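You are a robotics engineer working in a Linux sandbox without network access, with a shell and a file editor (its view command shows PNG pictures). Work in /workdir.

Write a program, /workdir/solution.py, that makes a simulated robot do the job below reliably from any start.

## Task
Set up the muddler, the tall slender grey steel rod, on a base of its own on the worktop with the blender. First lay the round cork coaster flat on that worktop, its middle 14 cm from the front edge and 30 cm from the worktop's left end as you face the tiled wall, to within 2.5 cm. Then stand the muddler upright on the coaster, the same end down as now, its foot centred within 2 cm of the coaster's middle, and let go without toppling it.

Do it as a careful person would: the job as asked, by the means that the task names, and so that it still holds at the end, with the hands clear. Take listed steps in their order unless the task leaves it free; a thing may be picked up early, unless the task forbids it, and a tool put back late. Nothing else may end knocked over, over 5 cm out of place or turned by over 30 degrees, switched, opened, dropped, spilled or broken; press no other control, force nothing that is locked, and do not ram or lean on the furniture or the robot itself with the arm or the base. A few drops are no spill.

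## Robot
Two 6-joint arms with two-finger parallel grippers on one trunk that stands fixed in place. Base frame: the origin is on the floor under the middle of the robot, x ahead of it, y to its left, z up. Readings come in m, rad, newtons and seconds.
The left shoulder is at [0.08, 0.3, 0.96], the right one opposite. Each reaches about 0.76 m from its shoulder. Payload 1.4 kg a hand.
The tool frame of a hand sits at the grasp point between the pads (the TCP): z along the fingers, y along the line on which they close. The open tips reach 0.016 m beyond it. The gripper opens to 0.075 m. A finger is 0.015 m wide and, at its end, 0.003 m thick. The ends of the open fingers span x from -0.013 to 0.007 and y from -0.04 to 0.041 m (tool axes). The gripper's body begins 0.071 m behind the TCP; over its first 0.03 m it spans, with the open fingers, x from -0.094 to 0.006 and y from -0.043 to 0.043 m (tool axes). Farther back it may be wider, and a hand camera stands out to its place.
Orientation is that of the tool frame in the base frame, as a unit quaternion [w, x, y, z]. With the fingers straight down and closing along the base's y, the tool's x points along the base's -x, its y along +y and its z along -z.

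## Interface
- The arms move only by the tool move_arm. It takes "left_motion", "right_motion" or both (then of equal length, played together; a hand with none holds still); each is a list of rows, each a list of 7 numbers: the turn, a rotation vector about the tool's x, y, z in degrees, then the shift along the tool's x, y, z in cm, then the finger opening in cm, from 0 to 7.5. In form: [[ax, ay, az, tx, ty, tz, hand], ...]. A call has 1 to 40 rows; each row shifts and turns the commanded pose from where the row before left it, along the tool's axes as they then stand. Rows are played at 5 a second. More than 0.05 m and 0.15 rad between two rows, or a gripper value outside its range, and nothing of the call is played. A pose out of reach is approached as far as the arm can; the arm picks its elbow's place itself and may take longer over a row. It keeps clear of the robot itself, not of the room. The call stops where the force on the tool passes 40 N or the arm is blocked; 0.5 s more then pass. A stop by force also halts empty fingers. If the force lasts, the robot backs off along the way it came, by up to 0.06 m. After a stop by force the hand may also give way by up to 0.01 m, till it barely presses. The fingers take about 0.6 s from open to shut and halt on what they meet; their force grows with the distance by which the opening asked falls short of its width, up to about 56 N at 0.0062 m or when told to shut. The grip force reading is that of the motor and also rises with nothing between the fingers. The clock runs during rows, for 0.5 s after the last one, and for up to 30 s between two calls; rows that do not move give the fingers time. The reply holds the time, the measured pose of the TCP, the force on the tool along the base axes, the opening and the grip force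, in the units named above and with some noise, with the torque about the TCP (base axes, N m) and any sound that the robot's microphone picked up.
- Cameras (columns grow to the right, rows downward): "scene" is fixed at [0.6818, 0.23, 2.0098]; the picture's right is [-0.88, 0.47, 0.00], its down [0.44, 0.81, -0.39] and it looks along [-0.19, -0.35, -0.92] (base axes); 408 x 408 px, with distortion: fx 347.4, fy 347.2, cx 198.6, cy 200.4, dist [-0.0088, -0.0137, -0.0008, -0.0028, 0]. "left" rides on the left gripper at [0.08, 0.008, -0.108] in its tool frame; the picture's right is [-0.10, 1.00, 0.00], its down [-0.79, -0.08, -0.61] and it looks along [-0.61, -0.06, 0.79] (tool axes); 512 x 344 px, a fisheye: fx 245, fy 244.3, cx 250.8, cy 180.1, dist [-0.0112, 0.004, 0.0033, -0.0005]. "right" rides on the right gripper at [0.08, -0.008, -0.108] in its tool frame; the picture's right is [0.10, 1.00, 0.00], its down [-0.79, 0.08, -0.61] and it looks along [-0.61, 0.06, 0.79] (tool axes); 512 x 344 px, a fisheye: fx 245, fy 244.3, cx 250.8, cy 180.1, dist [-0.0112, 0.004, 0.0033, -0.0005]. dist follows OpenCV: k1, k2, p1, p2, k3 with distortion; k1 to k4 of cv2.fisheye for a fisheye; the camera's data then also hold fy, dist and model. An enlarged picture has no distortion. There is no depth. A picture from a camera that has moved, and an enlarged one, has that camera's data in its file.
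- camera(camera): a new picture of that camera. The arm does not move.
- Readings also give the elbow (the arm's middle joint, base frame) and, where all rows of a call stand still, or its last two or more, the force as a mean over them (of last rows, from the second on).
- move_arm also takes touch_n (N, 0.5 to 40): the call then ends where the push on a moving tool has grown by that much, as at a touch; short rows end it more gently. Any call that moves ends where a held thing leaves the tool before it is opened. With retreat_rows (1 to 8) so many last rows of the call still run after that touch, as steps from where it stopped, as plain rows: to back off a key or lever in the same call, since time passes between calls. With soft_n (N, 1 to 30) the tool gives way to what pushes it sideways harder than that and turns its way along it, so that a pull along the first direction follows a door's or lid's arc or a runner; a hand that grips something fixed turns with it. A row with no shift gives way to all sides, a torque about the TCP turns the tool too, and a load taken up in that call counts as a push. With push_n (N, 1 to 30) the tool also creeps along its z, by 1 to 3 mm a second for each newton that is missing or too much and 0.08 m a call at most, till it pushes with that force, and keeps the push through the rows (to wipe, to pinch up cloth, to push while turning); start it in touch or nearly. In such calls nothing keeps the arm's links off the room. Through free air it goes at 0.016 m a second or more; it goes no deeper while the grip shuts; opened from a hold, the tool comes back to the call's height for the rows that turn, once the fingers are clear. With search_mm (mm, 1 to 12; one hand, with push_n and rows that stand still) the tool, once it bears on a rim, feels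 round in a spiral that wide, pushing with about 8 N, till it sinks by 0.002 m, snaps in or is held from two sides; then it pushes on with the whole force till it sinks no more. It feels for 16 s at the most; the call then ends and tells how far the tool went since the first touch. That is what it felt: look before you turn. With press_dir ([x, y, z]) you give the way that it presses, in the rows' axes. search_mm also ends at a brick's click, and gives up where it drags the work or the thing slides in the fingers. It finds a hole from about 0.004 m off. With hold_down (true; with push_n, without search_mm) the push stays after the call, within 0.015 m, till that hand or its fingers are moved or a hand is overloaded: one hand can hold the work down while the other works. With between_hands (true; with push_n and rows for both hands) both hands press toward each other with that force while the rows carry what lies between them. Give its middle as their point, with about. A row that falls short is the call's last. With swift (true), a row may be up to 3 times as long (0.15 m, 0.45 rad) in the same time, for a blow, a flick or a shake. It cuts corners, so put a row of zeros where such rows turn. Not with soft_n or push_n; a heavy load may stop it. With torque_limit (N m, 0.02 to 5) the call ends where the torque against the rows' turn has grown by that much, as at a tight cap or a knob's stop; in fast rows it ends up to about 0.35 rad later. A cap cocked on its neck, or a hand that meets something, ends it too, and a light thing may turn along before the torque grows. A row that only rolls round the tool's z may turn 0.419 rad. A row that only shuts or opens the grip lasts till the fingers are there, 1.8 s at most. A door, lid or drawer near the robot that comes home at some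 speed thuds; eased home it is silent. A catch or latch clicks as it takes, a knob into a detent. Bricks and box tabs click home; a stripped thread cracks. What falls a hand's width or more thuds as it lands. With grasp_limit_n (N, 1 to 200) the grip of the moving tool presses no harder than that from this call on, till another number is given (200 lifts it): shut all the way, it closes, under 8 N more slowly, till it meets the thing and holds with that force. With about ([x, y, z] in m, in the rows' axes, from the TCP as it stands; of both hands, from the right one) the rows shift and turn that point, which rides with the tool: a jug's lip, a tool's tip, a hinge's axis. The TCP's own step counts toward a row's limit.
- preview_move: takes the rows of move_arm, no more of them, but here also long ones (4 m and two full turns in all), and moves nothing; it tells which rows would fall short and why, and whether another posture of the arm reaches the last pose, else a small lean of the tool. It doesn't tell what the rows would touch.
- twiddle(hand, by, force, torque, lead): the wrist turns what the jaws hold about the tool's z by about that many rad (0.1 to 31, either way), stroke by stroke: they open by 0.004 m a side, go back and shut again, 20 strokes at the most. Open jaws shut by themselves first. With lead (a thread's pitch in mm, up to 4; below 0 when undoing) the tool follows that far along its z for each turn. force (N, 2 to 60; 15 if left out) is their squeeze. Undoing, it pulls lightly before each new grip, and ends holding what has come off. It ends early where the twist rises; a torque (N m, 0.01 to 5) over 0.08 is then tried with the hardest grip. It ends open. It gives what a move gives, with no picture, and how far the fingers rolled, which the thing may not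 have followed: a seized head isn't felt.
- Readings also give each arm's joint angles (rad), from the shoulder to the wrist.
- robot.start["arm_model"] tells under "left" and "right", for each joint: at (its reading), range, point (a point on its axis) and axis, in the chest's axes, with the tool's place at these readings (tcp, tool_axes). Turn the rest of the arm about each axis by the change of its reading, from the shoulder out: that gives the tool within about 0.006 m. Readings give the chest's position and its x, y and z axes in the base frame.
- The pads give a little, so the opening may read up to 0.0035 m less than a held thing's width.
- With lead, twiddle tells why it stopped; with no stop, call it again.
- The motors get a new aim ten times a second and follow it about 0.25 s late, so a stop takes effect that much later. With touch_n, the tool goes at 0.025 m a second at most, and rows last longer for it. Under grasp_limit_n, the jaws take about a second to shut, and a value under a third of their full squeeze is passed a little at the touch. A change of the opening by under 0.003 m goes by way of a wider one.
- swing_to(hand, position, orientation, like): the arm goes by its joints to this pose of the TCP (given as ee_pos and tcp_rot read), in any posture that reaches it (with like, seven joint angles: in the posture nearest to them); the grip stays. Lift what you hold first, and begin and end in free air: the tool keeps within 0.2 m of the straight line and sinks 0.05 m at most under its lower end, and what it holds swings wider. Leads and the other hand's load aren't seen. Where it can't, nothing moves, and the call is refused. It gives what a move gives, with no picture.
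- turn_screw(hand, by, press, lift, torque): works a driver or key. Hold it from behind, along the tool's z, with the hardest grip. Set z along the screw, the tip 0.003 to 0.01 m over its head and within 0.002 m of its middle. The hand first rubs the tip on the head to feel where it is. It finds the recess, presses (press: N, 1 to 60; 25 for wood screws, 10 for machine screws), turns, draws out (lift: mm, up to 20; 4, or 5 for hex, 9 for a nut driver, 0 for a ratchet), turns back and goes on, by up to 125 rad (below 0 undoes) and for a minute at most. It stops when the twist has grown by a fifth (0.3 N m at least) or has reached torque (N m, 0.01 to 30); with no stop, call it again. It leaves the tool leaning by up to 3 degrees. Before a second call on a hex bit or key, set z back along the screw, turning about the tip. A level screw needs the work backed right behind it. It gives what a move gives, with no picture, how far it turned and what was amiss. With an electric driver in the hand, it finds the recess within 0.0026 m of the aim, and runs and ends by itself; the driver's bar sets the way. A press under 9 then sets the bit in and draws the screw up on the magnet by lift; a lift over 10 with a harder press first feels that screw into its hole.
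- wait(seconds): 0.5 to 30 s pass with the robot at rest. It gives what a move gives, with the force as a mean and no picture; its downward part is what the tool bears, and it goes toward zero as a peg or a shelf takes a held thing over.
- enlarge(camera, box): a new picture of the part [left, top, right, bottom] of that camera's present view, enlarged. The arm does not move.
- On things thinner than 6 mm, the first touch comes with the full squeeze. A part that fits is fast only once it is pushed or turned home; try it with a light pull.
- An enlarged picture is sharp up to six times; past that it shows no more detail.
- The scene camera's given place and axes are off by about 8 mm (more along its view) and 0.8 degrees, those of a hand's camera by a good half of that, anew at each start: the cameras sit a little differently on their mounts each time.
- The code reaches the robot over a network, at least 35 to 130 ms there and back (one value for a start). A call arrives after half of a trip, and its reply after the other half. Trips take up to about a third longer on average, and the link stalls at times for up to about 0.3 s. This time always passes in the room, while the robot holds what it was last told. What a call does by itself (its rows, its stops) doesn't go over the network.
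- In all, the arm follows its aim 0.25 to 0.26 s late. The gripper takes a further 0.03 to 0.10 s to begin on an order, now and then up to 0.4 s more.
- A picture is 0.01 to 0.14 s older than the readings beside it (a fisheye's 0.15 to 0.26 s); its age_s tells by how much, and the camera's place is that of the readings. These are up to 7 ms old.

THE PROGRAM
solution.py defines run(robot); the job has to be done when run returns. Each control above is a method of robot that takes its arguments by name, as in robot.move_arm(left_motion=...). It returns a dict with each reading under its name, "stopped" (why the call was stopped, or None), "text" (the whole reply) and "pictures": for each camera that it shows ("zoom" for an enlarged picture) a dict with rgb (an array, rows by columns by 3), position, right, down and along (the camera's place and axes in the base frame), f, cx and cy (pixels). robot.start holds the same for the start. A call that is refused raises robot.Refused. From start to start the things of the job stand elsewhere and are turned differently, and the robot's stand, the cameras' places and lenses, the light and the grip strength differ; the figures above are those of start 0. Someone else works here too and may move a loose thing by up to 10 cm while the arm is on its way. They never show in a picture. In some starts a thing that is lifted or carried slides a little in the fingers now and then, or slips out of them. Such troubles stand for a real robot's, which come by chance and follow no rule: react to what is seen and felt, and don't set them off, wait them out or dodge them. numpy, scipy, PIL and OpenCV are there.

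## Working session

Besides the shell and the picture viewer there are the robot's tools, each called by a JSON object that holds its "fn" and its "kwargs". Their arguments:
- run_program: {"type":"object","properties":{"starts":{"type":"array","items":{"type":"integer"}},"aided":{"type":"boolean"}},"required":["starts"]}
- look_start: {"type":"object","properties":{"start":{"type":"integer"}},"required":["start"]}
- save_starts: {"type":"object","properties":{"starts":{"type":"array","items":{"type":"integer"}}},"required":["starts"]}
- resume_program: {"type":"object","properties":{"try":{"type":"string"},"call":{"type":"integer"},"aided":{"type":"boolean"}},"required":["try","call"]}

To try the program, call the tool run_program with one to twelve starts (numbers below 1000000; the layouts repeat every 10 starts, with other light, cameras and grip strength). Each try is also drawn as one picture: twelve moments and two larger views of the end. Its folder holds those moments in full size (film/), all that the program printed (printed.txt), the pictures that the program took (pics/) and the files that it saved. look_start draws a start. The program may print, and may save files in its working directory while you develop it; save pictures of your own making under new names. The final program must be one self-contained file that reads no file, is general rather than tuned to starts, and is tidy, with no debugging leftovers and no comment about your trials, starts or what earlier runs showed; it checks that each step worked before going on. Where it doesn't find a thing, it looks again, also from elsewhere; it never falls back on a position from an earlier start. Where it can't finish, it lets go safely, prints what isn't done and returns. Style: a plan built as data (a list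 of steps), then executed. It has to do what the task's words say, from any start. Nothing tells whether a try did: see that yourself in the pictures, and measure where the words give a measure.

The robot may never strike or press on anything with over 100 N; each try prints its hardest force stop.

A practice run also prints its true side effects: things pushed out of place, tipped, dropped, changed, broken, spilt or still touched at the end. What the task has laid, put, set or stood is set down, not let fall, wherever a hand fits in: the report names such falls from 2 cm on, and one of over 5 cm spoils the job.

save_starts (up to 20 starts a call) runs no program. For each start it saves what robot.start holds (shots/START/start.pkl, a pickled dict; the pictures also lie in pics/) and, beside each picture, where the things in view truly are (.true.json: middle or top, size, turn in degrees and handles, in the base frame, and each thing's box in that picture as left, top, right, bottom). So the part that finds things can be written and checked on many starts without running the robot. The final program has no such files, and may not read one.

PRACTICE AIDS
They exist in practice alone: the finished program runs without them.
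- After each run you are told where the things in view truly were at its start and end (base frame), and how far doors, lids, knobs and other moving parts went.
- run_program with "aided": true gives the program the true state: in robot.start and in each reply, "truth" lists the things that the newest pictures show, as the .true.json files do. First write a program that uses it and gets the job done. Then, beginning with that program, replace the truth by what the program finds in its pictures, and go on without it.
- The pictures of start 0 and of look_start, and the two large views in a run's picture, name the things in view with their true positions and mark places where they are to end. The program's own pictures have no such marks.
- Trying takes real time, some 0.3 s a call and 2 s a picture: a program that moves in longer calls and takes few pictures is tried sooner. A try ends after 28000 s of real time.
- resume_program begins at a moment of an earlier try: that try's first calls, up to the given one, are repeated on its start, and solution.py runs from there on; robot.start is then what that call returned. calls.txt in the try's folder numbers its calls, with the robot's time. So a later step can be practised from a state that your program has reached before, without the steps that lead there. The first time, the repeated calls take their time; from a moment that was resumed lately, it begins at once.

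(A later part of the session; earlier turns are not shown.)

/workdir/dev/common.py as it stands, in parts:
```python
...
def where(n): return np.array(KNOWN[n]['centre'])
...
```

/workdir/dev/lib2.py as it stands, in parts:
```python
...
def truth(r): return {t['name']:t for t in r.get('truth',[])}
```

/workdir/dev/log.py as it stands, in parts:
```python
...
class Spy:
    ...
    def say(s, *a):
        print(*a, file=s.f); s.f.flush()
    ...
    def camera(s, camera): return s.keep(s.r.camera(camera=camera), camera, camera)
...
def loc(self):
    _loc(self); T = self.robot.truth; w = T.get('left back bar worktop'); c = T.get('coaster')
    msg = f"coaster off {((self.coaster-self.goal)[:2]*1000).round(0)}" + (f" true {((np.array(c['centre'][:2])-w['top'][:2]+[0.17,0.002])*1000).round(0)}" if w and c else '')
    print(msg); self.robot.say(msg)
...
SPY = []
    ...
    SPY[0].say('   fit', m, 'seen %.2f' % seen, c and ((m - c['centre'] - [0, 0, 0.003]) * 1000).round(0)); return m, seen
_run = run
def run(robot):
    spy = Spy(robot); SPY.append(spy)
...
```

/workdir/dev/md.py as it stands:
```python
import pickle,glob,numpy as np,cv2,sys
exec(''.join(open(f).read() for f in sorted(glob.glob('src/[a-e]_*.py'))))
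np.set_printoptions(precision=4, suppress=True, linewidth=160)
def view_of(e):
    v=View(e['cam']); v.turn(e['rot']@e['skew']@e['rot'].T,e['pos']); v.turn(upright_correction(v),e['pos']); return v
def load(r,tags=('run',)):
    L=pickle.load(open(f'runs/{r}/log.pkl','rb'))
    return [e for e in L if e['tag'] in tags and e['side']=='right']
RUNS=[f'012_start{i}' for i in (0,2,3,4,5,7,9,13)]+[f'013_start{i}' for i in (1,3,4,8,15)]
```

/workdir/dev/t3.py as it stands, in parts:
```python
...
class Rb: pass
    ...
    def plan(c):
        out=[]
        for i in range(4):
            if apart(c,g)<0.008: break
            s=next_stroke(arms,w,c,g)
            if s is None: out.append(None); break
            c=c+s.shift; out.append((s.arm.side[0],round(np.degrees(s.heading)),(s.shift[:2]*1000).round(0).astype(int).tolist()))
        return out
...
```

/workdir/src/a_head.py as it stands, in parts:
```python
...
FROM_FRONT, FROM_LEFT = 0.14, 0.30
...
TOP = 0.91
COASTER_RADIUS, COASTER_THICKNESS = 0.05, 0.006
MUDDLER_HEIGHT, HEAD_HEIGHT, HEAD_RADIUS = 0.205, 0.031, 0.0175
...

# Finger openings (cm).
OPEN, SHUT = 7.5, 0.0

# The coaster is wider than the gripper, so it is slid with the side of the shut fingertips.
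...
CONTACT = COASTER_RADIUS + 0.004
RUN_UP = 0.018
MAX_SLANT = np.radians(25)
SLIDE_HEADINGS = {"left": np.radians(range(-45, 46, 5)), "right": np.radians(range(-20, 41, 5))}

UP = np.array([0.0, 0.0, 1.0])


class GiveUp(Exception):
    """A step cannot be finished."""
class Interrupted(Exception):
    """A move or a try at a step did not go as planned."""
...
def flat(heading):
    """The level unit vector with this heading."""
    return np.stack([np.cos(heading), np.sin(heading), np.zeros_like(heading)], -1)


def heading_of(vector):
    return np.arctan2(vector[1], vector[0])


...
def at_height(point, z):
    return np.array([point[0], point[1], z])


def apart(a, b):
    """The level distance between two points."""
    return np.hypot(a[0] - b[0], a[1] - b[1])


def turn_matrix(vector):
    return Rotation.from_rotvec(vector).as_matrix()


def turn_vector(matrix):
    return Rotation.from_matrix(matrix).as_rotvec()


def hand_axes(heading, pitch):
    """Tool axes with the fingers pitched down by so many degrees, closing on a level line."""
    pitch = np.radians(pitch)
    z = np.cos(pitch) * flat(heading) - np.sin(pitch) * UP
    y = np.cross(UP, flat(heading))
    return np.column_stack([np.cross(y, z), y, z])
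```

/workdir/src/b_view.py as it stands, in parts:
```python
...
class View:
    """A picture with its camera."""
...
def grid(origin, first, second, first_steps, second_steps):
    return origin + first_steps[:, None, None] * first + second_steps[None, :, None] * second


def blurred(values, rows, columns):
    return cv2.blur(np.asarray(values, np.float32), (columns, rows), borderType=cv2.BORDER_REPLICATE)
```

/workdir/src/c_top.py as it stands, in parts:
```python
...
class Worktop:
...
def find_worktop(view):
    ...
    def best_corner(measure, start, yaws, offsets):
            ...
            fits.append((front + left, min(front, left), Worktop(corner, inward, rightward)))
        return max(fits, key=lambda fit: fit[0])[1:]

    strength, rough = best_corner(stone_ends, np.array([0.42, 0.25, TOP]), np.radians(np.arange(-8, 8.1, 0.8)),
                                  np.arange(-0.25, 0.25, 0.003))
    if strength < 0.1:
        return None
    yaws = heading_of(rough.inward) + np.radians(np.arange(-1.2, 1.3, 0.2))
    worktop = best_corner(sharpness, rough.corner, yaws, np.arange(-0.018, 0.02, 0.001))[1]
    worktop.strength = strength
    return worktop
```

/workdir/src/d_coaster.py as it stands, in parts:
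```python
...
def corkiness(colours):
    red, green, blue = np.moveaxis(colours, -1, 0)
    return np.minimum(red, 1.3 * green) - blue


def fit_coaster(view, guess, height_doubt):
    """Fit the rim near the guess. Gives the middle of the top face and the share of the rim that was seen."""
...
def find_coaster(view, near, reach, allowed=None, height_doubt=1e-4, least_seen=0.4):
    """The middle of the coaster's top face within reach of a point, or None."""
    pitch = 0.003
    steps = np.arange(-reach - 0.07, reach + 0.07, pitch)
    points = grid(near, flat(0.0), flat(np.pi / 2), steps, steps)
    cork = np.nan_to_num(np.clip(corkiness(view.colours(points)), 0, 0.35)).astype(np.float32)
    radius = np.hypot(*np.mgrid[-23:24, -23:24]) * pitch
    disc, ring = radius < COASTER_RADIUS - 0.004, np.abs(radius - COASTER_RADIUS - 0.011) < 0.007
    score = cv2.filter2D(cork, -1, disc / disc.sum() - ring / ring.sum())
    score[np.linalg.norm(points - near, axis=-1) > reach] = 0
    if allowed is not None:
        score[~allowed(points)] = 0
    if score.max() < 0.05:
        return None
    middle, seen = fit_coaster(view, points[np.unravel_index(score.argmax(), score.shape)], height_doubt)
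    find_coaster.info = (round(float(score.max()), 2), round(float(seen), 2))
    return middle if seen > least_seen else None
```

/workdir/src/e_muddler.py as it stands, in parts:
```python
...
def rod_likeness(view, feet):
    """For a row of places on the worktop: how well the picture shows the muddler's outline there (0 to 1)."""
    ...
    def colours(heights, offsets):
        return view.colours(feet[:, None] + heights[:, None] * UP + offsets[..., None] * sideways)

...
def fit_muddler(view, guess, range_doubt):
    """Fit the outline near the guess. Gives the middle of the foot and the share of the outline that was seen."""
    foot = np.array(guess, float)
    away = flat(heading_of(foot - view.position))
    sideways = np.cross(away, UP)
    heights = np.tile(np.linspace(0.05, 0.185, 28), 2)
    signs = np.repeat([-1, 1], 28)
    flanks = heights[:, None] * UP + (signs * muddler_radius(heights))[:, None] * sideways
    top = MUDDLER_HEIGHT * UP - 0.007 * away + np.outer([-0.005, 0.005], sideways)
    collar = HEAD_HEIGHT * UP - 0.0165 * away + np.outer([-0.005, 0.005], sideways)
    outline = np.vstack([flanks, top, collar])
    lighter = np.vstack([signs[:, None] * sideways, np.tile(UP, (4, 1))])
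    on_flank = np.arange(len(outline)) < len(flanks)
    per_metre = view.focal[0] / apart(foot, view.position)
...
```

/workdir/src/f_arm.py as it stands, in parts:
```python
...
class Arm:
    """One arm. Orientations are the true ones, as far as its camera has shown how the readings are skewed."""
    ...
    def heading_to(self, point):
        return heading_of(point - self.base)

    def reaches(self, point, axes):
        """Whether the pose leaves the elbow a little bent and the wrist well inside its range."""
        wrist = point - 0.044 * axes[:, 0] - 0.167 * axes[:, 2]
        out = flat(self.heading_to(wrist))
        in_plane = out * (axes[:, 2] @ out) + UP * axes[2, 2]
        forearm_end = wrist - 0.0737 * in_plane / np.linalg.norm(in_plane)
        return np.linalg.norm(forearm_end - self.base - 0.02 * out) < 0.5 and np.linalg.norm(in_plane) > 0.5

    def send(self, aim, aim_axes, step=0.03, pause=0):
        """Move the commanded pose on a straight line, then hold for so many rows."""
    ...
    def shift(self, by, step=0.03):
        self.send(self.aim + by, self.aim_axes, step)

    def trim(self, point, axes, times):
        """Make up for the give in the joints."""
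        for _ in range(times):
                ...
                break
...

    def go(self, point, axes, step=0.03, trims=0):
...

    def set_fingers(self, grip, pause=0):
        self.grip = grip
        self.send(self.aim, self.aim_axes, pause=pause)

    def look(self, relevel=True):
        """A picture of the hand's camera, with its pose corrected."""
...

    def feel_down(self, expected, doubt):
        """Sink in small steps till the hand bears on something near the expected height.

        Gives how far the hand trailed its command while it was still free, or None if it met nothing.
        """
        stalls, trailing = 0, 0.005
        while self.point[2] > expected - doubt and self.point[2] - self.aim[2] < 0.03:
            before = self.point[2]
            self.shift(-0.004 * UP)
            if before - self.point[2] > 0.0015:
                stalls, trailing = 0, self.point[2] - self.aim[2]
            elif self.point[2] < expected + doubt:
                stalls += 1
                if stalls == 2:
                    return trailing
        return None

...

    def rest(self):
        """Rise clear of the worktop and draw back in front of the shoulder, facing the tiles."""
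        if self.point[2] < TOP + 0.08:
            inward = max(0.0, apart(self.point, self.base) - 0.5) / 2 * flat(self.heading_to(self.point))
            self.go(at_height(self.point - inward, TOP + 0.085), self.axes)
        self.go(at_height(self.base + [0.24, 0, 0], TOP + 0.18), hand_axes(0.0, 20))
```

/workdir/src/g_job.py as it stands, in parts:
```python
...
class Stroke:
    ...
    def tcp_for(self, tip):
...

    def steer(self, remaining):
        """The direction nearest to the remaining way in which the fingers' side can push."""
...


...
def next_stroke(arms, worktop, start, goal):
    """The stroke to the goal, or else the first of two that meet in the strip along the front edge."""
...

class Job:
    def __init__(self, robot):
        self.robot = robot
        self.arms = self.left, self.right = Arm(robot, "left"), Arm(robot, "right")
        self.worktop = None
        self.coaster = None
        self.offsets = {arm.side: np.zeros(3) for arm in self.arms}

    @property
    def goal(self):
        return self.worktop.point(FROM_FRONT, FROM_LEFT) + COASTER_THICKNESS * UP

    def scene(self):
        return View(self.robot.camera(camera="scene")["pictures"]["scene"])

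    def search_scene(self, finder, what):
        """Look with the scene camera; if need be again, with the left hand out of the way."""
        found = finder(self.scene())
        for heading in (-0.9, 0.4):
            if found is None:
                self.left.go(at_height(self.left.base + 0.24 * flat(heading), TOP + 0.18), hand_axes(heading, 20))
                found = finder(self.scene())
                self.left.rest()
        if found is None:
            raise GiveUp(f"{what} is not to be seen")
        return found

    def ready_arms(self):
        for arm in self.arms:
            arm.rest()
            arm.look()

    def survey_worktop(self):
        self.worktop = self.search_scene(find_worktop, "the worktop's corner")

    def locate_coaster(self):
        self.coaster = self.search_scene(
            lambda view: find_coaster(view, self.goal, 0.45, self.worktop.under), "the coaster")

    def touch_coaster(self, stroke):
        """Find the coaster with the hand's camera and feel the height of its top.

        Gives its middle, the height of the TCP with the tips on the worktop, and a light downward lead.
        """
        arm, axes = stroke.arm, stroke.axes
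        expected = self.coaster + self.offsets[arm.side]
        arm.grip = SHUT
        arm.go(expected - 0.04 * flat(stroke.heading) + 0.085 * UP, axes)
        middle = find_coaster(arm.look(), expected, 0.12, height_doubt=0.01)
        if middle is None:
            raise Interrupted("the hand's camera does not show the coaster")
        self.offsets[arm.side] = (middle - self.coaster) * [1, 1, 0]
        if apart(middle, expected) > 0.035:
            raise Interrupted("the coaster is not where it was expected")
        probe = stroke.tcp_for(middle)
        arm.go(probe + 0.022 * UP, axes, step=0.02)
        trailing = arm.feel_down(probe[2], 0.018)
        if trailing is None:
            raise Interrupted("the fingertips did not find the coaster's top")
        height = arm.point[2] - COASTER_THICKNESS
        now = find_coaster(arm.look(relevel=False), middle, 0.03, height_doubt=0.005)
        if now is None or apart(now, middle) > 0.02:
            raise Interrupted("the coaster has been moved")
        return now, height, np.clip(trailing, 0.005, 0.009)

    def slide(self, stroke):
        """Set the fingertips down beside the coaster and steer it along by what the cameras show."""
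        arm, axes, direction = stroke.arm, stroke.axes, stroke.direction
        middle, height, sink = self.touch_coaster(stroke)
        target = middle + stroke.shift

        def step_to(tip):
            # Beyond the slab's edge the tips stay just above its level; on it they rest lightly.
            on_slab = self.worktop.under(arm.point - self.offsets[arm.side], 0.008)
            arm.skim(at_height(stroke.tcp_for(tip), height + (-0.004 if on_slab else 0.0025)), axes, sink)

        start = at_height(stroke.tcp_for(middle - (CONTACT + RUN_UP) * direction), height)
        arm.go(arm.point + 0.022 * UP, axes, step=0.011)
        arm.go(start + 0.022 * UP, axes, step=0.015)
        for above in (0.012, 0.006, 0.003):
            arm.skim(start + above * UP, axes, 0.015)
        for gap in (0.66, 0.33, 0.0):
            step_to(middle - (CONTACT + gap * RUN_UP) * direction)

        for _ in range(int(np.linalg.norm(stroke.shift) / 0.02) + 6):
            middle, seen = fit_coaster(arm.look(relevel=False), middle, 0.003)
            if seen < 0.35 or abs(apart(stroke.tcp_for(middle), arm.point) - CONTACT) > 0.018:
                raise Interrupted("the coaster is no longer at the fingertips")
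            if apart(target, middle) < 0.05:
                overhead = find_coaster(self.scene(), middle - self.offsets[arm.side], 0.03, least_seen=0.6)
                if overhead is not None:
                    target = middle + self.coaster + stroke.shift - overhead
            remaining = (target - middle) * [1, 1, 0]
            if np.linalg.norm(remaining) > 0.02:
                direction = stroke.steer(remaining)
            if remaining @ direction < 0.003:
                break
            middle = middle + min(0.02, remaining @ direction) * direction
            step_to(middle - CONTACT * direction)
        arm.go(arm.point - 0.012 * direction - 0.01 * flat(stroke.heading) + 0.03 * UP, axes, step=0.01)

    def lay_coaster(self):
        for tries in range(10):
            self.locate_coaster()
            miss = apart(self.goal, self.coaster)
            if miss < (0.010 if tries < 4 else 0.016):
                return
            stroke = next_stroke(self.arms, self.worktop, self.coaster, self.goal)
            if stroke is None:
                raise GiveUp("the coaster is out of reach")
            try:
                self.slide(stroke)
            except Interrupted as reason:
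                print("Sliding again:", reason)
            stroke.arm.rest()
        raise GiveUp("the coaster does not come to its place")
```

View /workdir/dev/a.png

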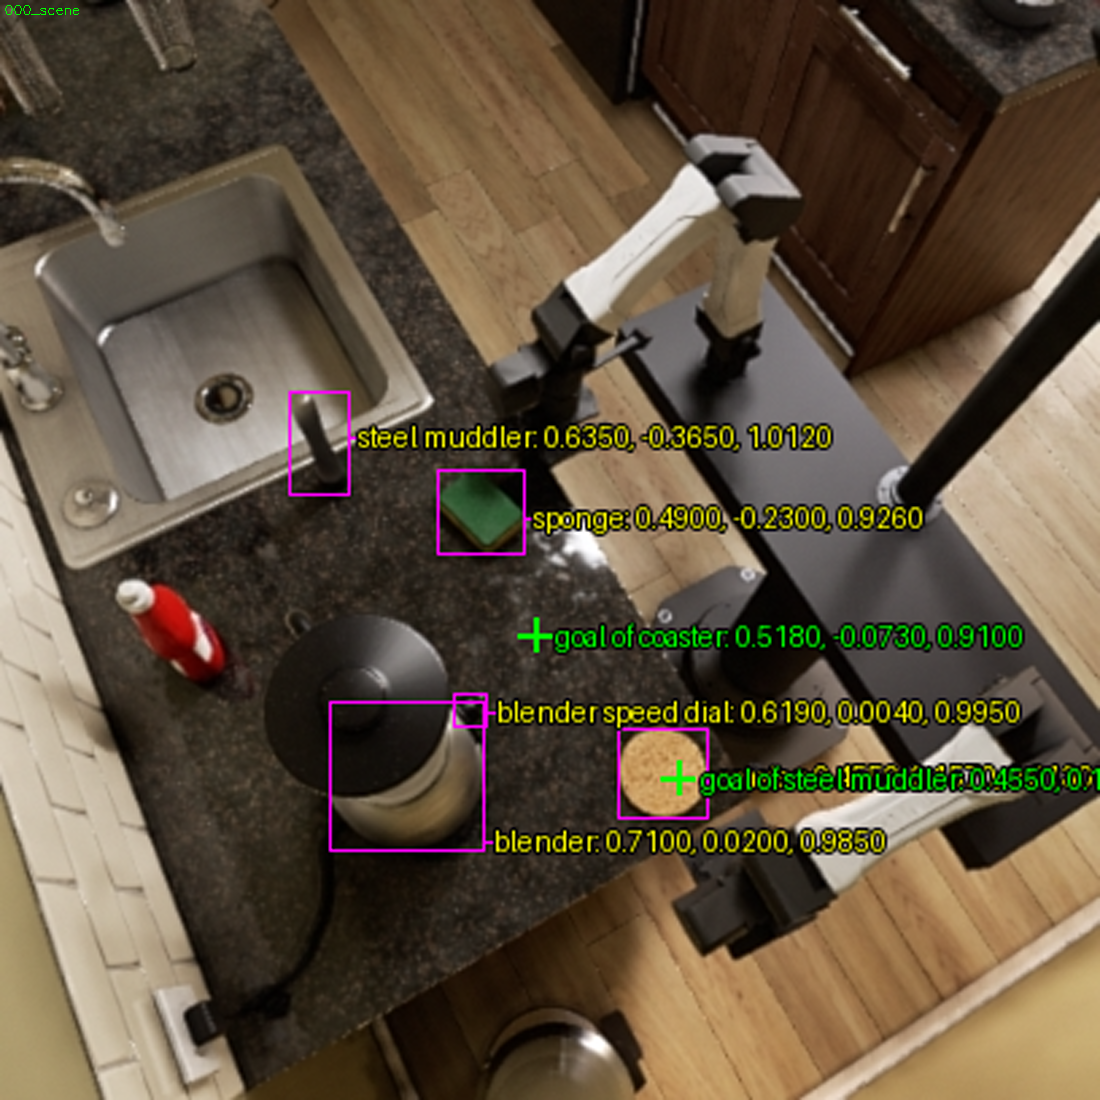

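```bash
cd /workdir && python - <<'EOF'
def sub(f,a,b):
    s=open(f).read(); assert s.count(a)==1,(f,a,s.count(a)); open(f,'w').write(s.replace(a,b))

sub('src/a_head.py',"""RUN_UP = 0.018
""","""RUN_UP, HOVER = 0.018, 0.0018
""")
sub('src/a_head.py',"""UP = np.array([0.0, 0.0, 1.0])
""","""# The muddler is held from the side, just above its waist.
GRIP_HEIGHT, GRIP_DEPTH = 0.135, 0.004
HELD_WIDTHS = 0.018, 0.033
CARRY_HEIGHT = 0.042

# Where the right hand looks for the muddler from: ahead of and beside its shoulder, and its heading in degrees.
LOOKOUTS = (0.27, 0.18, -10), (0.27, -0.10, 20), (0.24, 0.0, 0), (0.22, -0.18, 25), (0.26, 0.10, 10), (0.2, 0.25, -20)

UP = np.array([0.0, 0.0, 1.0])
""")
sub('src/c_top.py',"""    worktop = best_corner(sharpness, rough.corner, yaws, np.arange(-0.018, 0.02, 0.001))[1]
    worktop.strength = strength
    return worktop
""","""    return best_corner(sharpness, rough.corner, yaws, np.arange(-0.018, 0.02, 0.001))[1]
""")
sub('src/d_coaster.py',"""    find_coaster.info = (round(float(score.max()), 2), round(float(seen), 2))
""","")

sub('src/e_muddler.py',"""    foot = np.array(guess, float)
    away = flat(heading_of(foot - view.position))
    sideways = np.cross(away, UP)
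""","""    away = flat(heading_of(guess - view.position))
    sideways = np.cross(away, UP)
    row = guess + np.outer(np.arange(-0.03, 0.03, 0.0005), sideways)
    foot = row[blurred(rod_likeness(view, row)[None], 1, 7).argmax()]
""")
open('src/e_muddler.py','a').write('''

def foot_on_coaster(view, middle):
    """From the coaster's middle to the middle of the black foot that stands on it, or None."""
    pitch = 0.001
    steps = np.arange(-0.09, 0.0905, pitch)
    away = flat(heading_of(middle - view.position))
    points = grid(middle, away, np.cross(UP, away), steps, steps)
    inside = np.linalg.norm(points - middle, axis=-1) < COASTER_RADIUS - 0.004
    cork = np.nan_to_num(corkiness(view.colours(points)))
    hidden = np.where(inside, 1 - 2 * np.clip(cork / np.percentile(cork[inside], 75) / 0.7, 0, 1), 0)
    ahead, aside = np.mgrid[-80:81, -80:81] * pitch
    covered = np.hypot(np.minimum(ahead, 0), aside) < HEAD_RADIUS
    match = cv2.filter2D(hidden, -1, covered.astype(float), borderType=cv2.BORDER_CONSTANT) * inside
    if match.max() * pitch ** 2 < np.pi * HEAD_RADIUS ** 2 / 3:
        return None
    return points[np.unravel_index(match.argmax(), match.shape)] - middle
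''')

sub('src/f_arm.py',"""    def set_fingers(self, grip, pause=0):""",'''    def carry(self, point, axes, step=0.012, trims=0):
        """Like go, but keeping the lead that the command has over the loaded hand."""
        self.send(point + (self.aim - self.point) * UP, axes @ self.axes.T @ self.aim_axes, step)
        self.trim(point, axes, trims)

    def set_fingers(self, grip, pause=0):''')
s=open('src/f_arm.py').read()
a=s.index("    def feel_down"); b=s.index("    def rest")
s=s[:a]+'''    def feel_down(self, lowest, highest):
        """Sink in small steps till the hand bears on something. Tells whether it did so between these heights."""
        stalls = 0
        while self.point[2] > lowest and self.point[2] - self.aim[2] < 0.03:
            before = self.point[2]
            self.shift(-0.004 * UP)
            stalls = stalls + 1 if before - self.point[2] < 0.0015 else 0
            if stalls >= 2 and self.point[2] < highest and self.point[2] - self.aim[2] > 0.008:
                return True
        return False

    def skim(self, point, axes):
        """Take a short step close over the worktop; a hand that lags as if it dragged is raised a little."""
        aim = point + self.lead
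        self.send(aim, turn_matrix(0.5 * turn_vector(axes @ self.axes.T)) @ self.aim_axes, 0.005)
        drag = max(0.0, apart(aim, self.point) - 0.007)
        lead = self.lead + (point - self.point) * [0.4, 0.4, 0.8] + 0.25 * drag * UP
        self.lead = np.clip(lead, [-0.005, -0.005, -0.012], [0.005, 0.005, 0.012])

'''+s[b:]
open('src/f_arm.py','w').write(s)

s=open('src/g_job.py').read()
a=s.index("class Job:")
s=s[:a]+'''class Job:
    """The steps of the job, and what they have found out so far."""

    def __init__(self, robot):
        self.robot = robot
        self.arms = self.left, self.right = Arm(robot, "left"), Arm(robot, "right")
        # The worktop and the coaster as the scene camera shows them, and how far each hand's view differs.
        self.worktop = self.coaster = None
        self.offsets = {arm.side: np.zeros(3) for arm in self.arms}
        # The muddler's foot as the right hand's camera shows it; while it is held, the TCP and pitch at the grip.
        self.muddler = self.taken_at = self.grip_pitch = None
        self.watched = None

    @property
    def goal(self):
        return self.worktop.point(FROM_FRONT, FROM_LEFT) + COASTER_THICKNESS * UP

    def scene(self):
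        return View(self.robot.camera(camera="scene")["pictures"]["scene"])

    def search_scene(self, finder, what):
        """Look with the scene camera; if need be again, with the left hand out of the way."""
        found = finder(self.scene())
        for heading in (-0.9, 0.4):
            if found is None:
                self.left.go(at_height(self.left.base + 0.24 * flat(heading), TOP + 0.18), hand_axes(heading, 20))
                found = finder(self.scene())
                self.left.rest()
        if found is None:
            raise GiveUp(f"{what} is not to be seen")
        return found

    def ready_arms(self):
        for arm in self.arms:
            arm.rest()
            arm.look()

    def survey_worktop(self):
        self.worktop = self.search_scene(find_worktop, "the worktop's corner")

    # -------- the coaster

    def locate_coaster(self):
        self.coaster = self.search_scene(
            lambda view: find_coaster(view, self.goal, 0.45, self.worktop.under), "the coaster")

    def touch_coaster(self, stroke):
        """Find the coaster with the hand's camera and rest the fingertips on it. Gives its middle."""
        arm, axes = stroke.arm, stroke.axes
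        expected = self.coaster + self.offsets[arm.side]
        arm.grip = SHUT
        arm.go(expected - 0.04 * flat(stroke.heading) + 0.085 * UP, axes)
        middle = find_coaster(arm.look(), expected, 0.12, height_doubt=0.01)
        if middle is None or apart(middle, expected) > 0.05:
            raise Interrupted("the hand's camera does not show the coaster where it was")
        self.offsets[arm.side] = (middle - self.coaster) * [1, 1, 0]
        probe = stroke.tcp_for(middle)
        arm.go(probe + 0.022 * UP, axes, step=0.02)
        if not arm.feel_down(probe[2] - 0.018, probe[2] + 0.018):
            raise Interrupted("the fingertips did not find the coaster's top")
        now = find_coaster(arm.look(relevel=False), middle, 0.03, height_doubt=0.005)
        if now is None or apart(now, middle) > 0.02:
            raise Interrupted("the coaster has been moved")
        return now

    def slide(self, stroke):
        """Lower the fingertips beside the coaster and steer it along by what the cameras show."""
        arm, axes, direction = stroke.arm, stroke.axes, stroke.direction
        middle = self.touch_coaster(stroke)
        target = middle + stroke.shift
        over_top = arm.point[2] - middle[2] - COASTER_THICKNESS + HOVER

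        def tcp_behind(centre, gap=0.0):
            return at_height(stroke.tcp_for(centre - (CONTACT + gap) * direction), centre[2] + over_top)

        arm.go(arm.point + 0.022 * UP, axes, step=0.011)
        arm.go(tcp_behind(middle, RUN_UP) + 0.02 * UP, axes, step=0.015)
        for gap, above in ((1, 0.01), (1, 0.004), (1, 0.001), (0.7, 0), (0.35, 0), (0, 0)):
            arm.skim(tcp_behind(middle, gap * RUN_UP) + above * UP, axes)

        for _ in range(int(np.linalg.norm(stroke.shift) / 0.02) + 8):
            middle, seen = fit_coaster(arm.look(relevel=False), middle, 0.003)
            if seen < 0.35 or abs(apart(stroke.tcp_for(middle), arm.point) - CONTACT) > 0.018:
                raise Interrupted("the coaster is no longer at the fingertips")
            if apart(target, middle) < 0.05:
                near = at_height(middle - self.offsets[arm.side], self.goal[2])
                overhead = find_coaster(self.scene(), near, 0.03, least_seen=0.6)
                if overhead is not None:
                    target = middle + self.coaster + stroke.shift - overhead
            remaining = (target - middle) * [1, 1, 0]
            if np.linalg.norm(remaining) > 0.02:
                direction = stroke.steer(remaining)
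            if remaining @ direction < 0.005:
                break
            middle = middle + min(0.02, 0.75 * remaining @ direction) * direction
            arm.skim(tcp_behind(middle), axes)
        arm.go(arm.point - 0.012 * direction - 0.01 * flat(stroke.heading) + 0.03 * UP, axes, step=0.01)

    def lay_coaster(self):
        for tries in range(10):
            self.locate_coaster()
            miss = apart(self.goal, self.coaster)
            if miss < (0.011 if tries < 4 else 0.016):
                return
            stroke = next_stroke(self.arms, self.worktop, self.coaster, self.goal)
            if stroke is None:
                if miss < 0.018:
                    return
                raise GiveUp("the coaster is out of reach")
            try:
                self.slide(stroke)
            except Interrupted as reason:
                print("Sliding again:", reason)
            stroke.arm.rest()
        raise GiveUp("the coaster does not come to its place")

    def overlook_coaster(self, arm, back):
        """Bring the hand's camera over the coaster and note where it shows it."""
        heading = arm.heading_to(self.coaster)
        arm.grip = OPEN
        arm.go(at_height(self.coaster - back * flat(heading), TOP + 0.15), hand_axes(heading, 45))
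        view = arm.look()
        middle = find_coaster(view, self.coaster + self.offsets[arm.side], 0.06, height_doubt=0.008)
        if middle is None:
            raise Interrupted(f"the {arm.side} hand's camera does not show the coaster")
        self.offsets[arm.side] = (middle - self.coaster) * [1, 1, 0]
        return middle

    def sight_coaster(self):
        self.overlook_coaster(self.right, 0.15)
        self.right.rest()
        self.watched = self.overlook_coaster(self.left, 0.19)

    def watch_coaster(self):
        """A picture from the left hand's post, and the coaster's middle in it; it must not have moved."""
        view = self.left.look(relevel=False)
        middle, seen = fit_coaster(view, self.watched, 1e-4)
        if seen < 0.35 or apart(middle, self.watched) > 0.008:
            raise Interrupted("the coaster has been moved")
        return view, middle

    # -------- the muddler

    def locate_muddler(self):
        """Look from several places with the right hand's camera, till three pictures agree."""
        arm, views = self.right, []
        arm.grip = OPEN
        for ahead, aside, heading in LOOKOUTS:
            arm.go(at_height(arm.base + [ahead, aside, 0], TOP + 0.18), hand_axes(np.radians(heading), 20))
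            views.append(arm.look())
            if len(views) >= 3:
                self.muddler = find_muddler(views[-3:], self.worktop.point(0.25, 0.42), 0.33, self.worktop.under)
                if self.muddler is not None:
                    return
        raise GiveUp("the muddler is not to be seen standing on the worktop")

    def grip_pose(self):
        """The TCP and the steepest pitch at which the right hand reaches the muddler, its camera clear of the worktop."""
        heading = self.right.heading_to(self.muddler)
        for pitch in (20, 15, 10, 5, 0):
            axes = hand_axes(heading, pitch)
            height = max(GRIP_HEIGHT, 0.08 - (axes @ HAND_CAMERA)[2])
            point = at_height(self.muddler + GRIP_DEPTH * flat(heading), (self.muddler[2] + TOP) / 2 + height)
            if self.right.reaches(point + 0.015 * UP, axes):
                return point, pitch
        raise GiveUp("the muddler is out of reach")

    def grip_muddler(self):
        arm = self.right
        arm.grip = OPEN
        for back in (0.15, 0.09, 0.045, 0.0):
            point, pitch = self.grip_pose()
            heading = arm.heading_to(point)
            arm.go(point - back * flat(heading), hand_axes(heading, pitch), step=0.015, trims=2 if back < 0.05 else 0)
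            self.muddler, seen = fit_muddler(arm.look(), self.muddler, 0.015 if back > 0.1 else 0.006)
            if seen < 0.5:
                raise Interrupted("the muddler is not where it was")
        if apart(self.grip_pose()[0], arm.point) > 0.012:
            raise Interrupted("the muddler is not between the fingers")
        arm.set_fingers(4.0)
        arm.set_fingers(SHUT, pause=2)
        self.taken_at, self.grip_pitch = arm.point, np.degrees(np.arcsin(-arm.axes[2, 2]))
        self.check_grip()

    def check_grip(self):
        if not HELD_WIDTHS[0] < self.right.opening < HELD_WIDTHS[1]:
            raise Interrupted("the muddler is not in the fingers")

    def move_muddler(self, point, trims=0):
        """Move the TCP to the point with the muddler kept upright."""
        arm = self.right
        arm.carry(point, hand_axes(arm.heading_to(point), self.grip_pitch), trims=trims)
        self.check_grip()

    def carry_muddler(self):
        arm = self.right
        self.watch_coaster()
        self.move_muddler(self.taken_at + 0.02 * UP, trims=1)
        height = self.taken_at[2] + CARRY_HEIGHT
        self.move_muddler(at_height(self.taken_at - 0.025 * flat(arm.heading_to(self.taken_at)), height), trims=1)
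        place = self.coaster + self.offsets["right"]
        self.move_muddler(at_height(place + GRIP_DEPTH * flat(arm.heading_to(place)), height))
        arm.look()
        self.move_muddler(at_height(place + GRIP_DEPTH * flat(arm.heading_to(place)), height - 0.01), trims=2)
        self.watch_coaster()

    def lower_muddler(self):
        if not self.right.feel_down(self.taken_at[2] - 0.02, np.inf):
            raise Interrupted("the muddler's foot did not touch down")
        self.check_grip()

    def centre_muddler(self):
        """Set the foot on the cork; while the left hand's camera shows it off the middle, lift it and set it again."""
        arm = self.right
        for tries in range(5):
            self.lower_muddler()
            off = foot_on_coaster(*self.watch_coaster())
            if off is None:
                raise Interrupted("the muddler's foot is not on the coaster")
            if np.linalg.norm(off) < (0.006 if tries < 2 else 0.011):
                return
            standing = arm.point
            arm.shift(0.03 * UP, step=0.008)
            self.move_muddler(standing - off + 0.014 * UP, trims=2)
        raise Interrupted("the muddler does not come to the coaster's middle")

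    def release_muddler(self):
        """Open by degrees, so that the muddler settles between the fingers, and draw back."""
        arm = self.right
        width = arm.opening * 100
        for grip, pause in ((width + 0.4, 2), (width + 1.2, 1), (OPEN, 1)):
            arm.set_fingers(min(grip, OPEN), pause)
        self.taken_at = None
        self.draw_back()

    def draw_back(self):
        arm = self.right
        back = min(0.13, max(0.0, apart(arm.point, arm.base) - 0.3))
        arm.go(arm.point - back * flat(heading_of(arm.axes[:, 2])), arm.axes, step=0.015)

    def check_muddler(self):
        """Both hands' cameras have to show it upright in the middle of the coaster."""
        off = foot_on_coaster(*self.watch_coaster())
        if off is None or np.linalg.norm(off) > 0.015:
            raise Interrupted("the muddler does not stand in the middle of the coaster")
        if fit_muddler(self.right.look(), self.coaster + self.offsets["right"] + off, 0.015)[1] < 0.4:
            raise Interrupted("the muddler does not stand upright")

    # -------- winding up

    def clear_hands(self):
        """Set down what is held, let go of it, and bring both hands to rest."""
        if self.taken_at is not None:
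            self.right.feel_down(self.taken_at[2] - 0.02, np.inf)
            self.release_muddler()
        elif self.right.grip == OPEN:
            self.draw_back()
        for arm in self.arms:
            arm.rest()


# ---------------------------------------------------------------- the plan

PLAN = [
    ("raise the hands", Job.ready_arms),
    ("find the worktop's corner", Job.survey_worktop),
    ("lay the coaster at its place", Job.lay_coaster),
    ("find the muddler", Job.locate_muddler),
    ("sight the coaster from both hands", Job.sight_coaster),
    ("grip the muddler", Job.grip_muddler),
    ("carry the muddler to the coaster", Job.carry_muddler),
    ("set the muddler on the coaster's middle", Job.centre_muddler),
    ("let go of the muddler", Job.release_muddler),
    ("check that the muddler stands", Job.check_muddler),
    ("take the hands away", Job.clear_hands),
]
ATTEMPTS = 5


def run(robot):
    """Work through the plan. After a mishap clear the hands and start over: what is done already is only checked."""
    job = Job(robot)
    for _ in range(ATTEMPTS):
        left_to_do = list(PLAN)
        try:
            while left_to_do:
                left_to_do[0][1](job)
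                left_to_do.pop(0)
            print("Done: the muddler stands on the coaster.")
            return
        except (Interrupted, GiveUp, robot.Refused) as reason:
            print(f"Could not {left_to_do[0][0]}: {reason}")
            hopeless = isinstance(reason, GiveUp)
        try:
            job.clear_hands()
        except (Interrupted, robot.Refused) as reason:
            print("Could not clear the hands:", reason)
        if hopeless:
            break
    print("Not done:", "; ".join(name for name, _ in left_to_do))
'''
open('src/g_job.py','w').write(s)
sub('src/a_head.py',"""# Finger openings (cm).
OPEN, SHUT = 7.5, 0.0
""","""# Finger openings (cm), and the place of a hand's camera in its tool frame (m).
OPEN, SHUT = 7.5, 0.0
HAND_CAMERA = np.array([0.08, 0.0, -0.108])
""")

s=open('dev/log.py').read()
s=s.replace("[0.17,0.002]","[0.17,0.0]")
s=s.replace("_run = run\n",'''_fm = fit_muddler
def fit_muddler(view, guess, doubt):
    m, seen = _fm(view, guess, doubt); c = SPY[0].truth.get('steel muddler')
    SPY[0].say('   mfit', m, 'seen %.2f' % seen, c and ((m - at_height(c['centre'], c['foot_top_z'][0])) * 1000).round(0)); return m, seen
_fd = find_muddler
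def find_muddler(*a):
    find_muddler.info = None
    m = _fd(*a); c = SPY[0].truth.get('steel muddler')
    SPY[0].say('   mfind', m, 'score %.2f' % find_muddler.info[0].max(), c and c['centre']); return m
_fc = foot_on_coaster
def foot_on_coaster(*a):
    o = _fc(*a); T = SPY[0].truth; m, c = T.get('steel muddler'), T.get('coaster')
    msg = f"foot {o is not None and (o[:2]*1000).round(0)}" + (f" true {((np.array(m['centre'])-c['centre'])[:2]*1000).round(0)} tilt {m['tilt']}" if m and c else '')
    print(msg); SPY[0].say(msg); return o
def _wrap(name, f):
    def g(job): SPY[0].say('STEP', name); f(job)
    return g
PLAN = [(n, _wrap(n, f)) for n, f in PLAN]
_run = run
''')
open('dev/log.py','w').write(s)
EOF
cat > dev/t6.py <<'EOF'
exec(open('dev/md.py').read())
for r in ['006_start2','006_start3']:
    L=pickle.load(open(f'runs/{r}/log.pkl','rb'))
    for e in L:
        if e['tag'] in('above','down','done'):
            v=view_of(e); c=np.array(e['truth']['coaster']['centre'])+0.003*UP; m=e['truth']['steel muddler']
            mid=find_coaster(v,c,0.06,height_doubt=0.008,least_seen=0.3)
            print(r,e['tag'],mid-c,foot_on_coaster(v,mid),(np.array(m['centre'])-c)[:2],m['tilt'])
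EOF
python dev/t6.py; python dev/t5.py | cut -c1-12,90-; dev/build.sh dev/log.py
```

```text
006_start2 above [ 0.0038 -0.0094  0.0029] None [ 0.004 -0.013] 1
006_start2 down [ 0.0021 -0.0078  0.0033] [ 0.0121 -0.007   0.    ] [ 0.006 -0.009] 2
006_start2 done [ 0.0047 -0.0082  0.0024] [ 0.013  -0.0075  0.    ] [ 0.011 -0.007] 0
006_start3 above [ 0.0054 -0.005   0.0011] [ 0.0275 -0.0147  0.    ] [-0.003 -0.002] 0
006_start3 down [ 0.0062 -0.0073  0.0009] [0.0046 0.0057 0.    ] [0.    0.001] 2
006_start3 done [ 0.0043 -0.0056  0.0018] [0.0032 0.0052 0.    ] [0.002 0.005] 0
012_start0  .] | 2,-2,-11 s1.00 | 3,-1,-10 s1.00 | 1,-1,-11 s0.86
012_start2  .] | 2,-1,8 s0.77 | -5,1,20 s0.95 | -6,1,32 s0.91
012_start3  .] | 9,2,-2 s0.80 | 9,2,-1 s0.82 | 7,2,-3 s0.73
012_start4  .] | 9,5,3 s1.00 | 10,6,2 s1.00 | 10,5,3 s1.00
012_start5  .] | -3,2,8 s0.98 | -4,2,8 s0.96 | -2,2,2 s0.88
012_start7   | -9,-6,13 s0.96 | -10,-3,15 s0.91 | -11,-3,31 s0.71
012_start9  .] | -5,1,3 s0.70 | -4,4,4 s0.88 | -6,1,5 s0.96
012_start13 .] | 6,2,-1 s0.80 | 7,3,0 s0.71 | 5,2,-3 s0.70
013_start1  .] | -9,-2,-16 s0.68 | -1,-3,-12 s0.75 | -0,-4,-12 s0.71
013_start3  .] | 8,2,-2 s0.80 | 9,1,-0 s0.82 | 7,1,-3 s0.71
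013_start4  .] | 16,4,-1 s0.95 | 11,4,-1 s0.80 | -110,-10,28 s0.23
013_start8  .] | -1,-5,3 s0.96 | 0,-5,6 s0.98 | 1,-5,2 s0.93
013_start15 .] | 5,-4,9 s0.96 | 4,-2,9 s0.84 | 12,-5,4 s0.75
```

{"fn": "run_program", "kwargs": {"starts": [1,4,5], "aided": true}}

```text
start 1: the program crashed; ended at 122 s after 137 calls; force stops 0; side effects: none; picture: runs/014_start1/film.png
truly, at the start (base frame, m): coaster middle [0.448, 0.203, 0.913], turned 39.0 degrees; left back bar worktop top [0.688, 0.027, 0.91], turned -90.0 degrees; steel muddler middle [0.643, -0.172, 1.012], turned -110.0 degrees; sponge middle [0.49, -0.13, 0.926]; blender speed dial middle [0.619, 0.104, 0.995], turned to 0.0 degrees (shut 0.0, open 120.0)
truly, at the end (base frame, m): coaster middle [0.522, 0.025, 0.913], turned 41.0 degrees; left back bar worktop top [0.688, 0.027, 0.91], turned -90.0 degrees; steel muddler middle [0.643, -0.172, 1.012], turned -110.0 degrees; sponge middle [0.49, -0.13, 0.926]; blender speed dial middle [0.619, 0.104, 0.995], turned to 0.0 degrees (shut 0.0, open 120.0)
truly, parts that move: blender speed dial turns from 0 (shut) to 120 (open) degrees: 0 at the start, 0 to 0 on the way, 0 at the end; back bar cupboard door turns from 0 (shut) to 94 (open) degrees: 0 at the start, 0 to 0 on the way, 0 at the end
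t recent call last):
  File "<frozen runpy>", line 203, in _run_module_as_main
  File "<frozen runpy>", line 88, in _run_code
  File "solution.py", line 968, in run
    try: _run(spy)
         ~~~~^^^^^
  File "solution.py", line 882, in run
    left_to_do[0][1](job)
    ~~~~~~~~~~~~~~~~^^^^^
  File "solution.py", line 962, in g
    def g(job): SPY[0].say('STEP', name); f(job)
                                          ~^^^^^
  File "solution.py", line 747, in locate_muddler
    self.muddler = find_muddler(views[-3:], self.worktop.point(0.25, 0.42), 0.33, self.worktop.under)
                   ~~~~~~~~~~~~^^^^^^^^^^^^^^^^^^^^^^^^^^^^^^^^^^^^^^^^^^^^^^^^^^^^^^^^^^^^^^^^^^^^^^
  File "solution.py", line 954, in find_muddler
    m = _fd(*a); c = SPY[0].truth.get('steel muddler')
  File "solution.py", line 352, in find_muddler
    score[candidates] = rod_likeness(view, feet[candidates])
                        ~~~~~~~~~~~~^^^^^^^^^^^^^^^^^^^^^^^^
  File "solution.py", line 339, in rod_likeness
    shaft = np.minimum(flank(-1), flank(1)).mean(1)
                       ~~~~~^^^^
  File "solution.py", line 333, in flank
    inside, outside = (colours(heights, sign * (muddler_radius(heights) + gap)) for gap in (-margin, margin))
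    ^^^^^^^^^^^^^^^
  File "solution.py", line 333, in <genexpr>
    inside, outside = (colours(heights, sign * (muddler_radius(heights) + gap)) for gap in (-margin, margin))
                       ~~~~~~~^^^^^^^^^^^^^^^^^^^^^^^^^^^^^^^^^^^^^^^^^^^^^^^^^
  File "solution.py", line 326, in colours
    return view.colours(feet[:, None] + heights[:, None] * UP + offsets[..., None] * sideways)
           ~~~~~~~~~~~~^^^^^^^^^^^^^^^^^^^^^^^^^^^^^^^^^^^^^^^^^^^^^^^^^^^^^^^^^^^^^^^^^^^^^^^
  File "solution.py", line 142, in colours
    return self.at_pixels(self.project(points))
           ~~~~~~~~~~~~~~^^^^^^^^^^^^^^^^^^^^^^
  File "solution.py", line 138, in at_pixels
    return cv2.remap(self.rgb, pixels.astype(np.float32), None, cv2.INTER_LINEAR,
           ~~~~~~~~~^^^^^^^^^^^^^^^^^^^^^^^^^^^^^^^^^^^^^^^^^^^^^^^^^^^^^^^^^^^^^
                     borderValue=(np.nan,) * 3)
                     ^^^^^^^^^^^^^^^^^^^^^^^^^^
cv2.error: OpenCV(4.12.0) /io/opencv/modules/imgproc/src/imgwarp.cpp:1713: error: (-215:Assertion failed) dst.cols < SHRT_MAX && dst.rows < SHRT_MAX && src.cols < SHRT_MAX && src.rows < SHRT_MAX in function 'remap'

start 4: the program crashed; ended at 194 s after 211 calls; force stops 0; side effects: none; picture: runs/014_start4/film.png
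truly, at the start (base frame, m): coaster middle [0.489, 0.075, 0.913], turned 91.0 degrees; left back bar worktop top [0.688, -0.123, 0.91], turned -90.0 degrees; steel muddler middle [0.642, -0.353, 1.012], turned -130.0 degrees; sponge middle [0.49, -0.28, 0.926]; blender speed dial middle [0.619, -0.046, 0.995], turned to 0.0 degrees (shut 0.0, open 120.0); back bar cupboard door middle [0.427, -0.098, 0.515], turned to 0.0 degrees (shut 0.0, open 94.0)
truly, at the end (base frame, m): coaster middle [0.52, -0.113, 0.913], turned 102.0 degrees; left back bar worktop top [0.688, -0.123, 0.91], turned -90.0 degrees; steel muddler middle [0.642, -0.353, 1.012], turned -130.0 degrees; sponge middle [0.49, -0.28, 0.926]; blender speed dial middle [0.619, -0.046, 0.995], turned to 0.0 degrees (shut 0.0, open 120.0)
truly, parts that move: blender speed dial turns from 0 (shut) to 120 (open) degrees: 0 at the start, 0 to 0 on the way, 0 at the end; back bar cupboard door turns from 0 (shut) to 94 (open) degrees: 0 at the start, 0 to 0 on the way, 0 at the end
t recent call last):
  File "<frozen runpy>", line 203, in _run_module_as_main
  File "<frozen runpy>", line 88, in _run_code
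  File "solution.py", line 968, in run
    try: _run(spy)
         ~~~~^^^^^
  File "solution.py", line 882, in run
    left_to_do[0][1](job)
    ~~~~~~~~~~~~~~~~^^^^^
  File "solution.py", line 962, in g
    def g(job): SPY[0].say('STEP', name); f(job)
                                          ~^^^^^
  File "solution.py", line 747, in locate_muddler
    self.muddler = find_muddler(views[-3:], self.worktop.point(0.25, 0.42), 0.33, self.worktop.under)
                   ~~~~~~~~~~~~^^^^^^^^^^^^^^^^^^^^^^^^^^^^^^^^^^^^^^^^^^^^^^^^^^^^^^^^^^^^^^^^^^^^^^
  File "solution.py", line 954, in find_muddler
    m = _fd(*a); c = SPY[0].truth.get('steel muddler')
  File "solution.py", line 352, in find_muddler
    score[candidates] = rod_likeness(view, feet[candidates])
                        ~~~~~~~~~~~~^^^^^^^^^^^^^^^^^^^^^^^^
  File "solution.py", line 339, in rod_likeness
    shaft = np.minimum(flank(-1), flank(1)).mean(1)
                       ~~~~~^^^^
  File "solution.py", line 333, in flank
    inside, outside = (colours(heights, sign * (muddler_radius(heights) + gap)) for gap in (-margin, margin))
    ^^^^^^^^^^^^^^^
  File "solution.py", line 333, in <genexpr>
    inside, outside = (colours(heights, sign * (muddler_radius(heights) + gap)) for gap in (-margin, margin))
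                       ~~~~~~~^^^^^^^^^^^^^^^^^^^^^^^^^^^^^^^^^^^^^^^^^^^^^^^^^
  File "solution.py", line 326, in colours
    return view.colours(feet[:, None] + heights[:, None] * UP + offsets[..., None] * sideways)
           ~~~~~~~~~~~~^^^^^^^^^^^^^^^^^^^^^^^^^^^^^^^^^^^^^^^^^^^^^^^^^^^^^^^^^^^^^^^^^^^^^^^
  File "solution.py", line 142, in colours
    return self.at_pixels(self.project(points))
           ~~~~~~~~~~~~~~^^^^^^^^^^^^^^^^^^^^^^
  File "solution.py", line 138, in at_pixels
    return cv2.remap(self.rgb, pixels.astype(np.float32), None, cv2.INTER_LINEAR,
           ~~~~~~~~~^^^^^^^^^^^^^^^^^^^^^^^^^^^^^^^^^^^^^^^^^^^^^^^^^^^^^^^^^^^^^
                     borderValue=(np.nan,) * 3)
                     ^^^^^^^^^^^^^^^^^^^^^^^^^^
cv2.error: OpenCV(4.12.0) /io/opencv/modules/imgproc/src/imgwarp.cpp:1713: error: (-215:Assertion failed) dst.cols < SHRT_MAX && dst.rows < SHRT_MAX && src.cols < SHRT_MAX && src.rows < SHRT_MAX in function 'remap'

start 5: the program ran to its end; ended at 37 s after 34 calls; force stops 0; side effects: none; picture: runs/014_start5/film.png
truly, at the start (base frame, m): coaster middle [0.536, 0.185, 0.913], turned -41.0 degrees; left back bar worktop top [0.738, -0.023, 0.91], turned -90.0 degrees; steel muddler middle [0.707, -0.119, 1.012], turned -36.0 degrees; sponge middle [0.54, -0.18, 0.926]
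truly, at the end (base frame, m): coaster middle [0.578, 0.118, 0.913], turned -43.0 degrees; left back bar worktop top [0.738, -0.023, 0.91], turned -90.0 degrees; steel muddler middle [0.707, -0.119, 1.012], turned -36.0 degrees; sponge middle [0.54, -0.18, 0.926]; blender speed dial middle [0.669, 0.054, 0.995], turned to 0.0 degrees (shut 0.0, open 120.0)
truly, parts that move: blender speed dial turns from 0 (shut) to 120 (open) degrees: 0 at the start, 0 to 0 on the way, 0 at the end
coaster off [-32. 204.] true [-32. 208.]
STROKE left h=-10 shift=[ -18. -164.]
Sliding again: the coaster has been moved
coaster off [ 10. 138.] true [ 10. 141.]
Could not lay the coaster at its place: the coaster is out of reach
Not done: lay the coaster at its place; find the muddler; sight the coaster from both hands; grip the muddler; carry the muddler to the coaster; set the muddler on the coaster's middle; let go of the muddler; check that the muddler stands; take the hands away
```

```bash
cd /workdir && grep -E "fit|STROKE|coaster" runs/014_start5/trace.txt | cut -c1-150; cat runs/014_start1/printed.txt runs/014_start4/printed.txt | grep -E "^(coaster|STROKE|Slid)"; cat dev/t3.py; python - <<'EOF'
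import pickle,numpy as np
np.set_printoptions(precision=4,suppress=True)
s=pickle.load(open('/workdir/shots/5/start.pkl','rb'))
m=s['arm_model']['left']; print({k:np.array(v) for k,v in m.items()})
EOF
```

```text
STEP lay the coaster at its place
   fit [0.5713 0.1798 0.916 ] seen 1.00 [35. -5.  0.]
coaster off [-32. 204.] true [-32. 208.]
STROKE left h=-10 shift=[ -18. -164.]
13 PICTURE left left touch_coaster [0.7 5.9 2.8] | C [0.536, 0.185] M ([0.707, -0.119, 1.012], 0, [0.91, 1.115])
   fit [0.5353 0.1796 0.9366] seen 1.00 [-1. -5. 21.]
28 PICTURE left left touch_coaster [-0.4  6.2  2.8] | C [0.578, 0.118] M ([0.707, -0.119, 1.012], 0, [0.91, 1.115])
   fit [0.6128 0.1135 0.916 ] seen 0.97 [35. -5.  0.]
coaster off [ 10. 138.] true [ 10. 141.]
coaster off [-71. 175.] true [-70. 176.]
STROKE left h=20 shift=[  71. -175.]
Sliding again: the coaster has been moved
coaster off [-60. 111.] true [-58. 111.]
STROKE left h=25 shift=[  60. -111.]
coaster off [-10.  -5.] true [-7. -6.]
STROKE left h=-45 shift=[10.  5.]
coaster off [ 0. -1.] true [ 4. -2.]
coaster off [-32. 193.] true [-29. 198.]
STROKE left h=-30 shift=[-20. -34.]
coaster off [-46. 162.] true [-44. 167.]
STROKE right h=20 shift=[  46. -162.]
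coaster off [-12. -11.] true [-11.  -4.]
STROKE right h=0 shift=[ 1. 35.]
coaster off [-11.  12.] true [-10.  19.]
STROKE right h=40 shift=[ 11. -12.]
coaster off [2. 4.] true [ 2. 10.]
import pickle,json,numpy as np,time
exec(open('/workdir/solution.py').read())
class Rb: pass
for n in range(10):
    r=Rb(); r.start=pickle.load(open(f'/workdir/shots/{n}/start.pkl','rb'))
    T={t['name']:t for t in json.load(open(f'/workdir/shots/{n}/pics/000_scene.true.json'))['things']}
    arms=[Arm(r,'left'),Arm(r,'right')]
    c=np.array(T['coaster']['centre'])+[0,0,.003]; g=np.array(T['left back bar worktop']['top'])-[0.17,0,-0.006]
    w=Worktop(g+[-0.14,0.3,-0.006],flat(0.0),flat(-np.pi/2))
    def plan(c):
        out=[]
        for i in range(4):
            if apart(c,g)<0.008: break
            s=next_stroke(arms,w,c,g)
            if s is None: out.append(None); break
            c=c+s.shift; out.append((s.arm.side[0],round(np.degrees(s.heading)),(s.shift[:2]*1000).round(0).astype(int).tolist()))
        return out
    t=time.time(); print(n,g[:2],plan(c),round(time.time()-t,2))
    if n in (4,5):
      for a in range(0,360,45): print('   ',a,plan(g+0.015*flat(np.radians(a))),plan(g+0.05*flat(np.radians(a))))
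{'at': array([ 0.0054,  0.1438,  0.    ,  2.0631,  0.9282,  1.579 , -0.0044]), 'range': array([[-2.5831,  3.0194],
       [-1.5359,  2.0595],
       [ 0.    ,  0.    ],
       [ 0.0349,  3.0543],
       [-1.5359,  1.5359],
       [ 0.0349,  3.1067],
       [-2.0595,  2.0595]]), 'point': array([[ 0.06  ,  0.3   , -0.0409],
       [ 0.08  ,  0.2999,  0.    ],
       [ 0.08  ,  0.2999,  0.    ],
       [ 0.1178,  0.2997,  0.2613],
       [ 0.3505,  0.2984,  0.164 ],
       [ 0.3905,  0.2982,  0.0902],
       [ 0.3512,  0.2987,  0.0547]]), 'axis': array([[ 0.    ,  0.    , -1.    ],
       [ 0.0054,  1.    ,  0.    ],
       [ 0.    ,  0.    ,  0.    ],
       [ 0.0054,  1.    ,  0.    ],
       [ 0.0054,  1.    ,  0.    ],
       [ 1.    , -0.0054,  0.0064],
       [-0.0064, -0.0081,  0.9999]]), 'slides': array([False, False, False, False, False, False, False]), 'tcp': array([ 0.3081,  0.3002, -0.0766]), 'tool_axes': array([[-0.9999,  0.0098, -0.0064],
       [ 0.0097,  0.9999,  0.0082],
       [ 0.0064,  0.0081, -0.9999]])}
```

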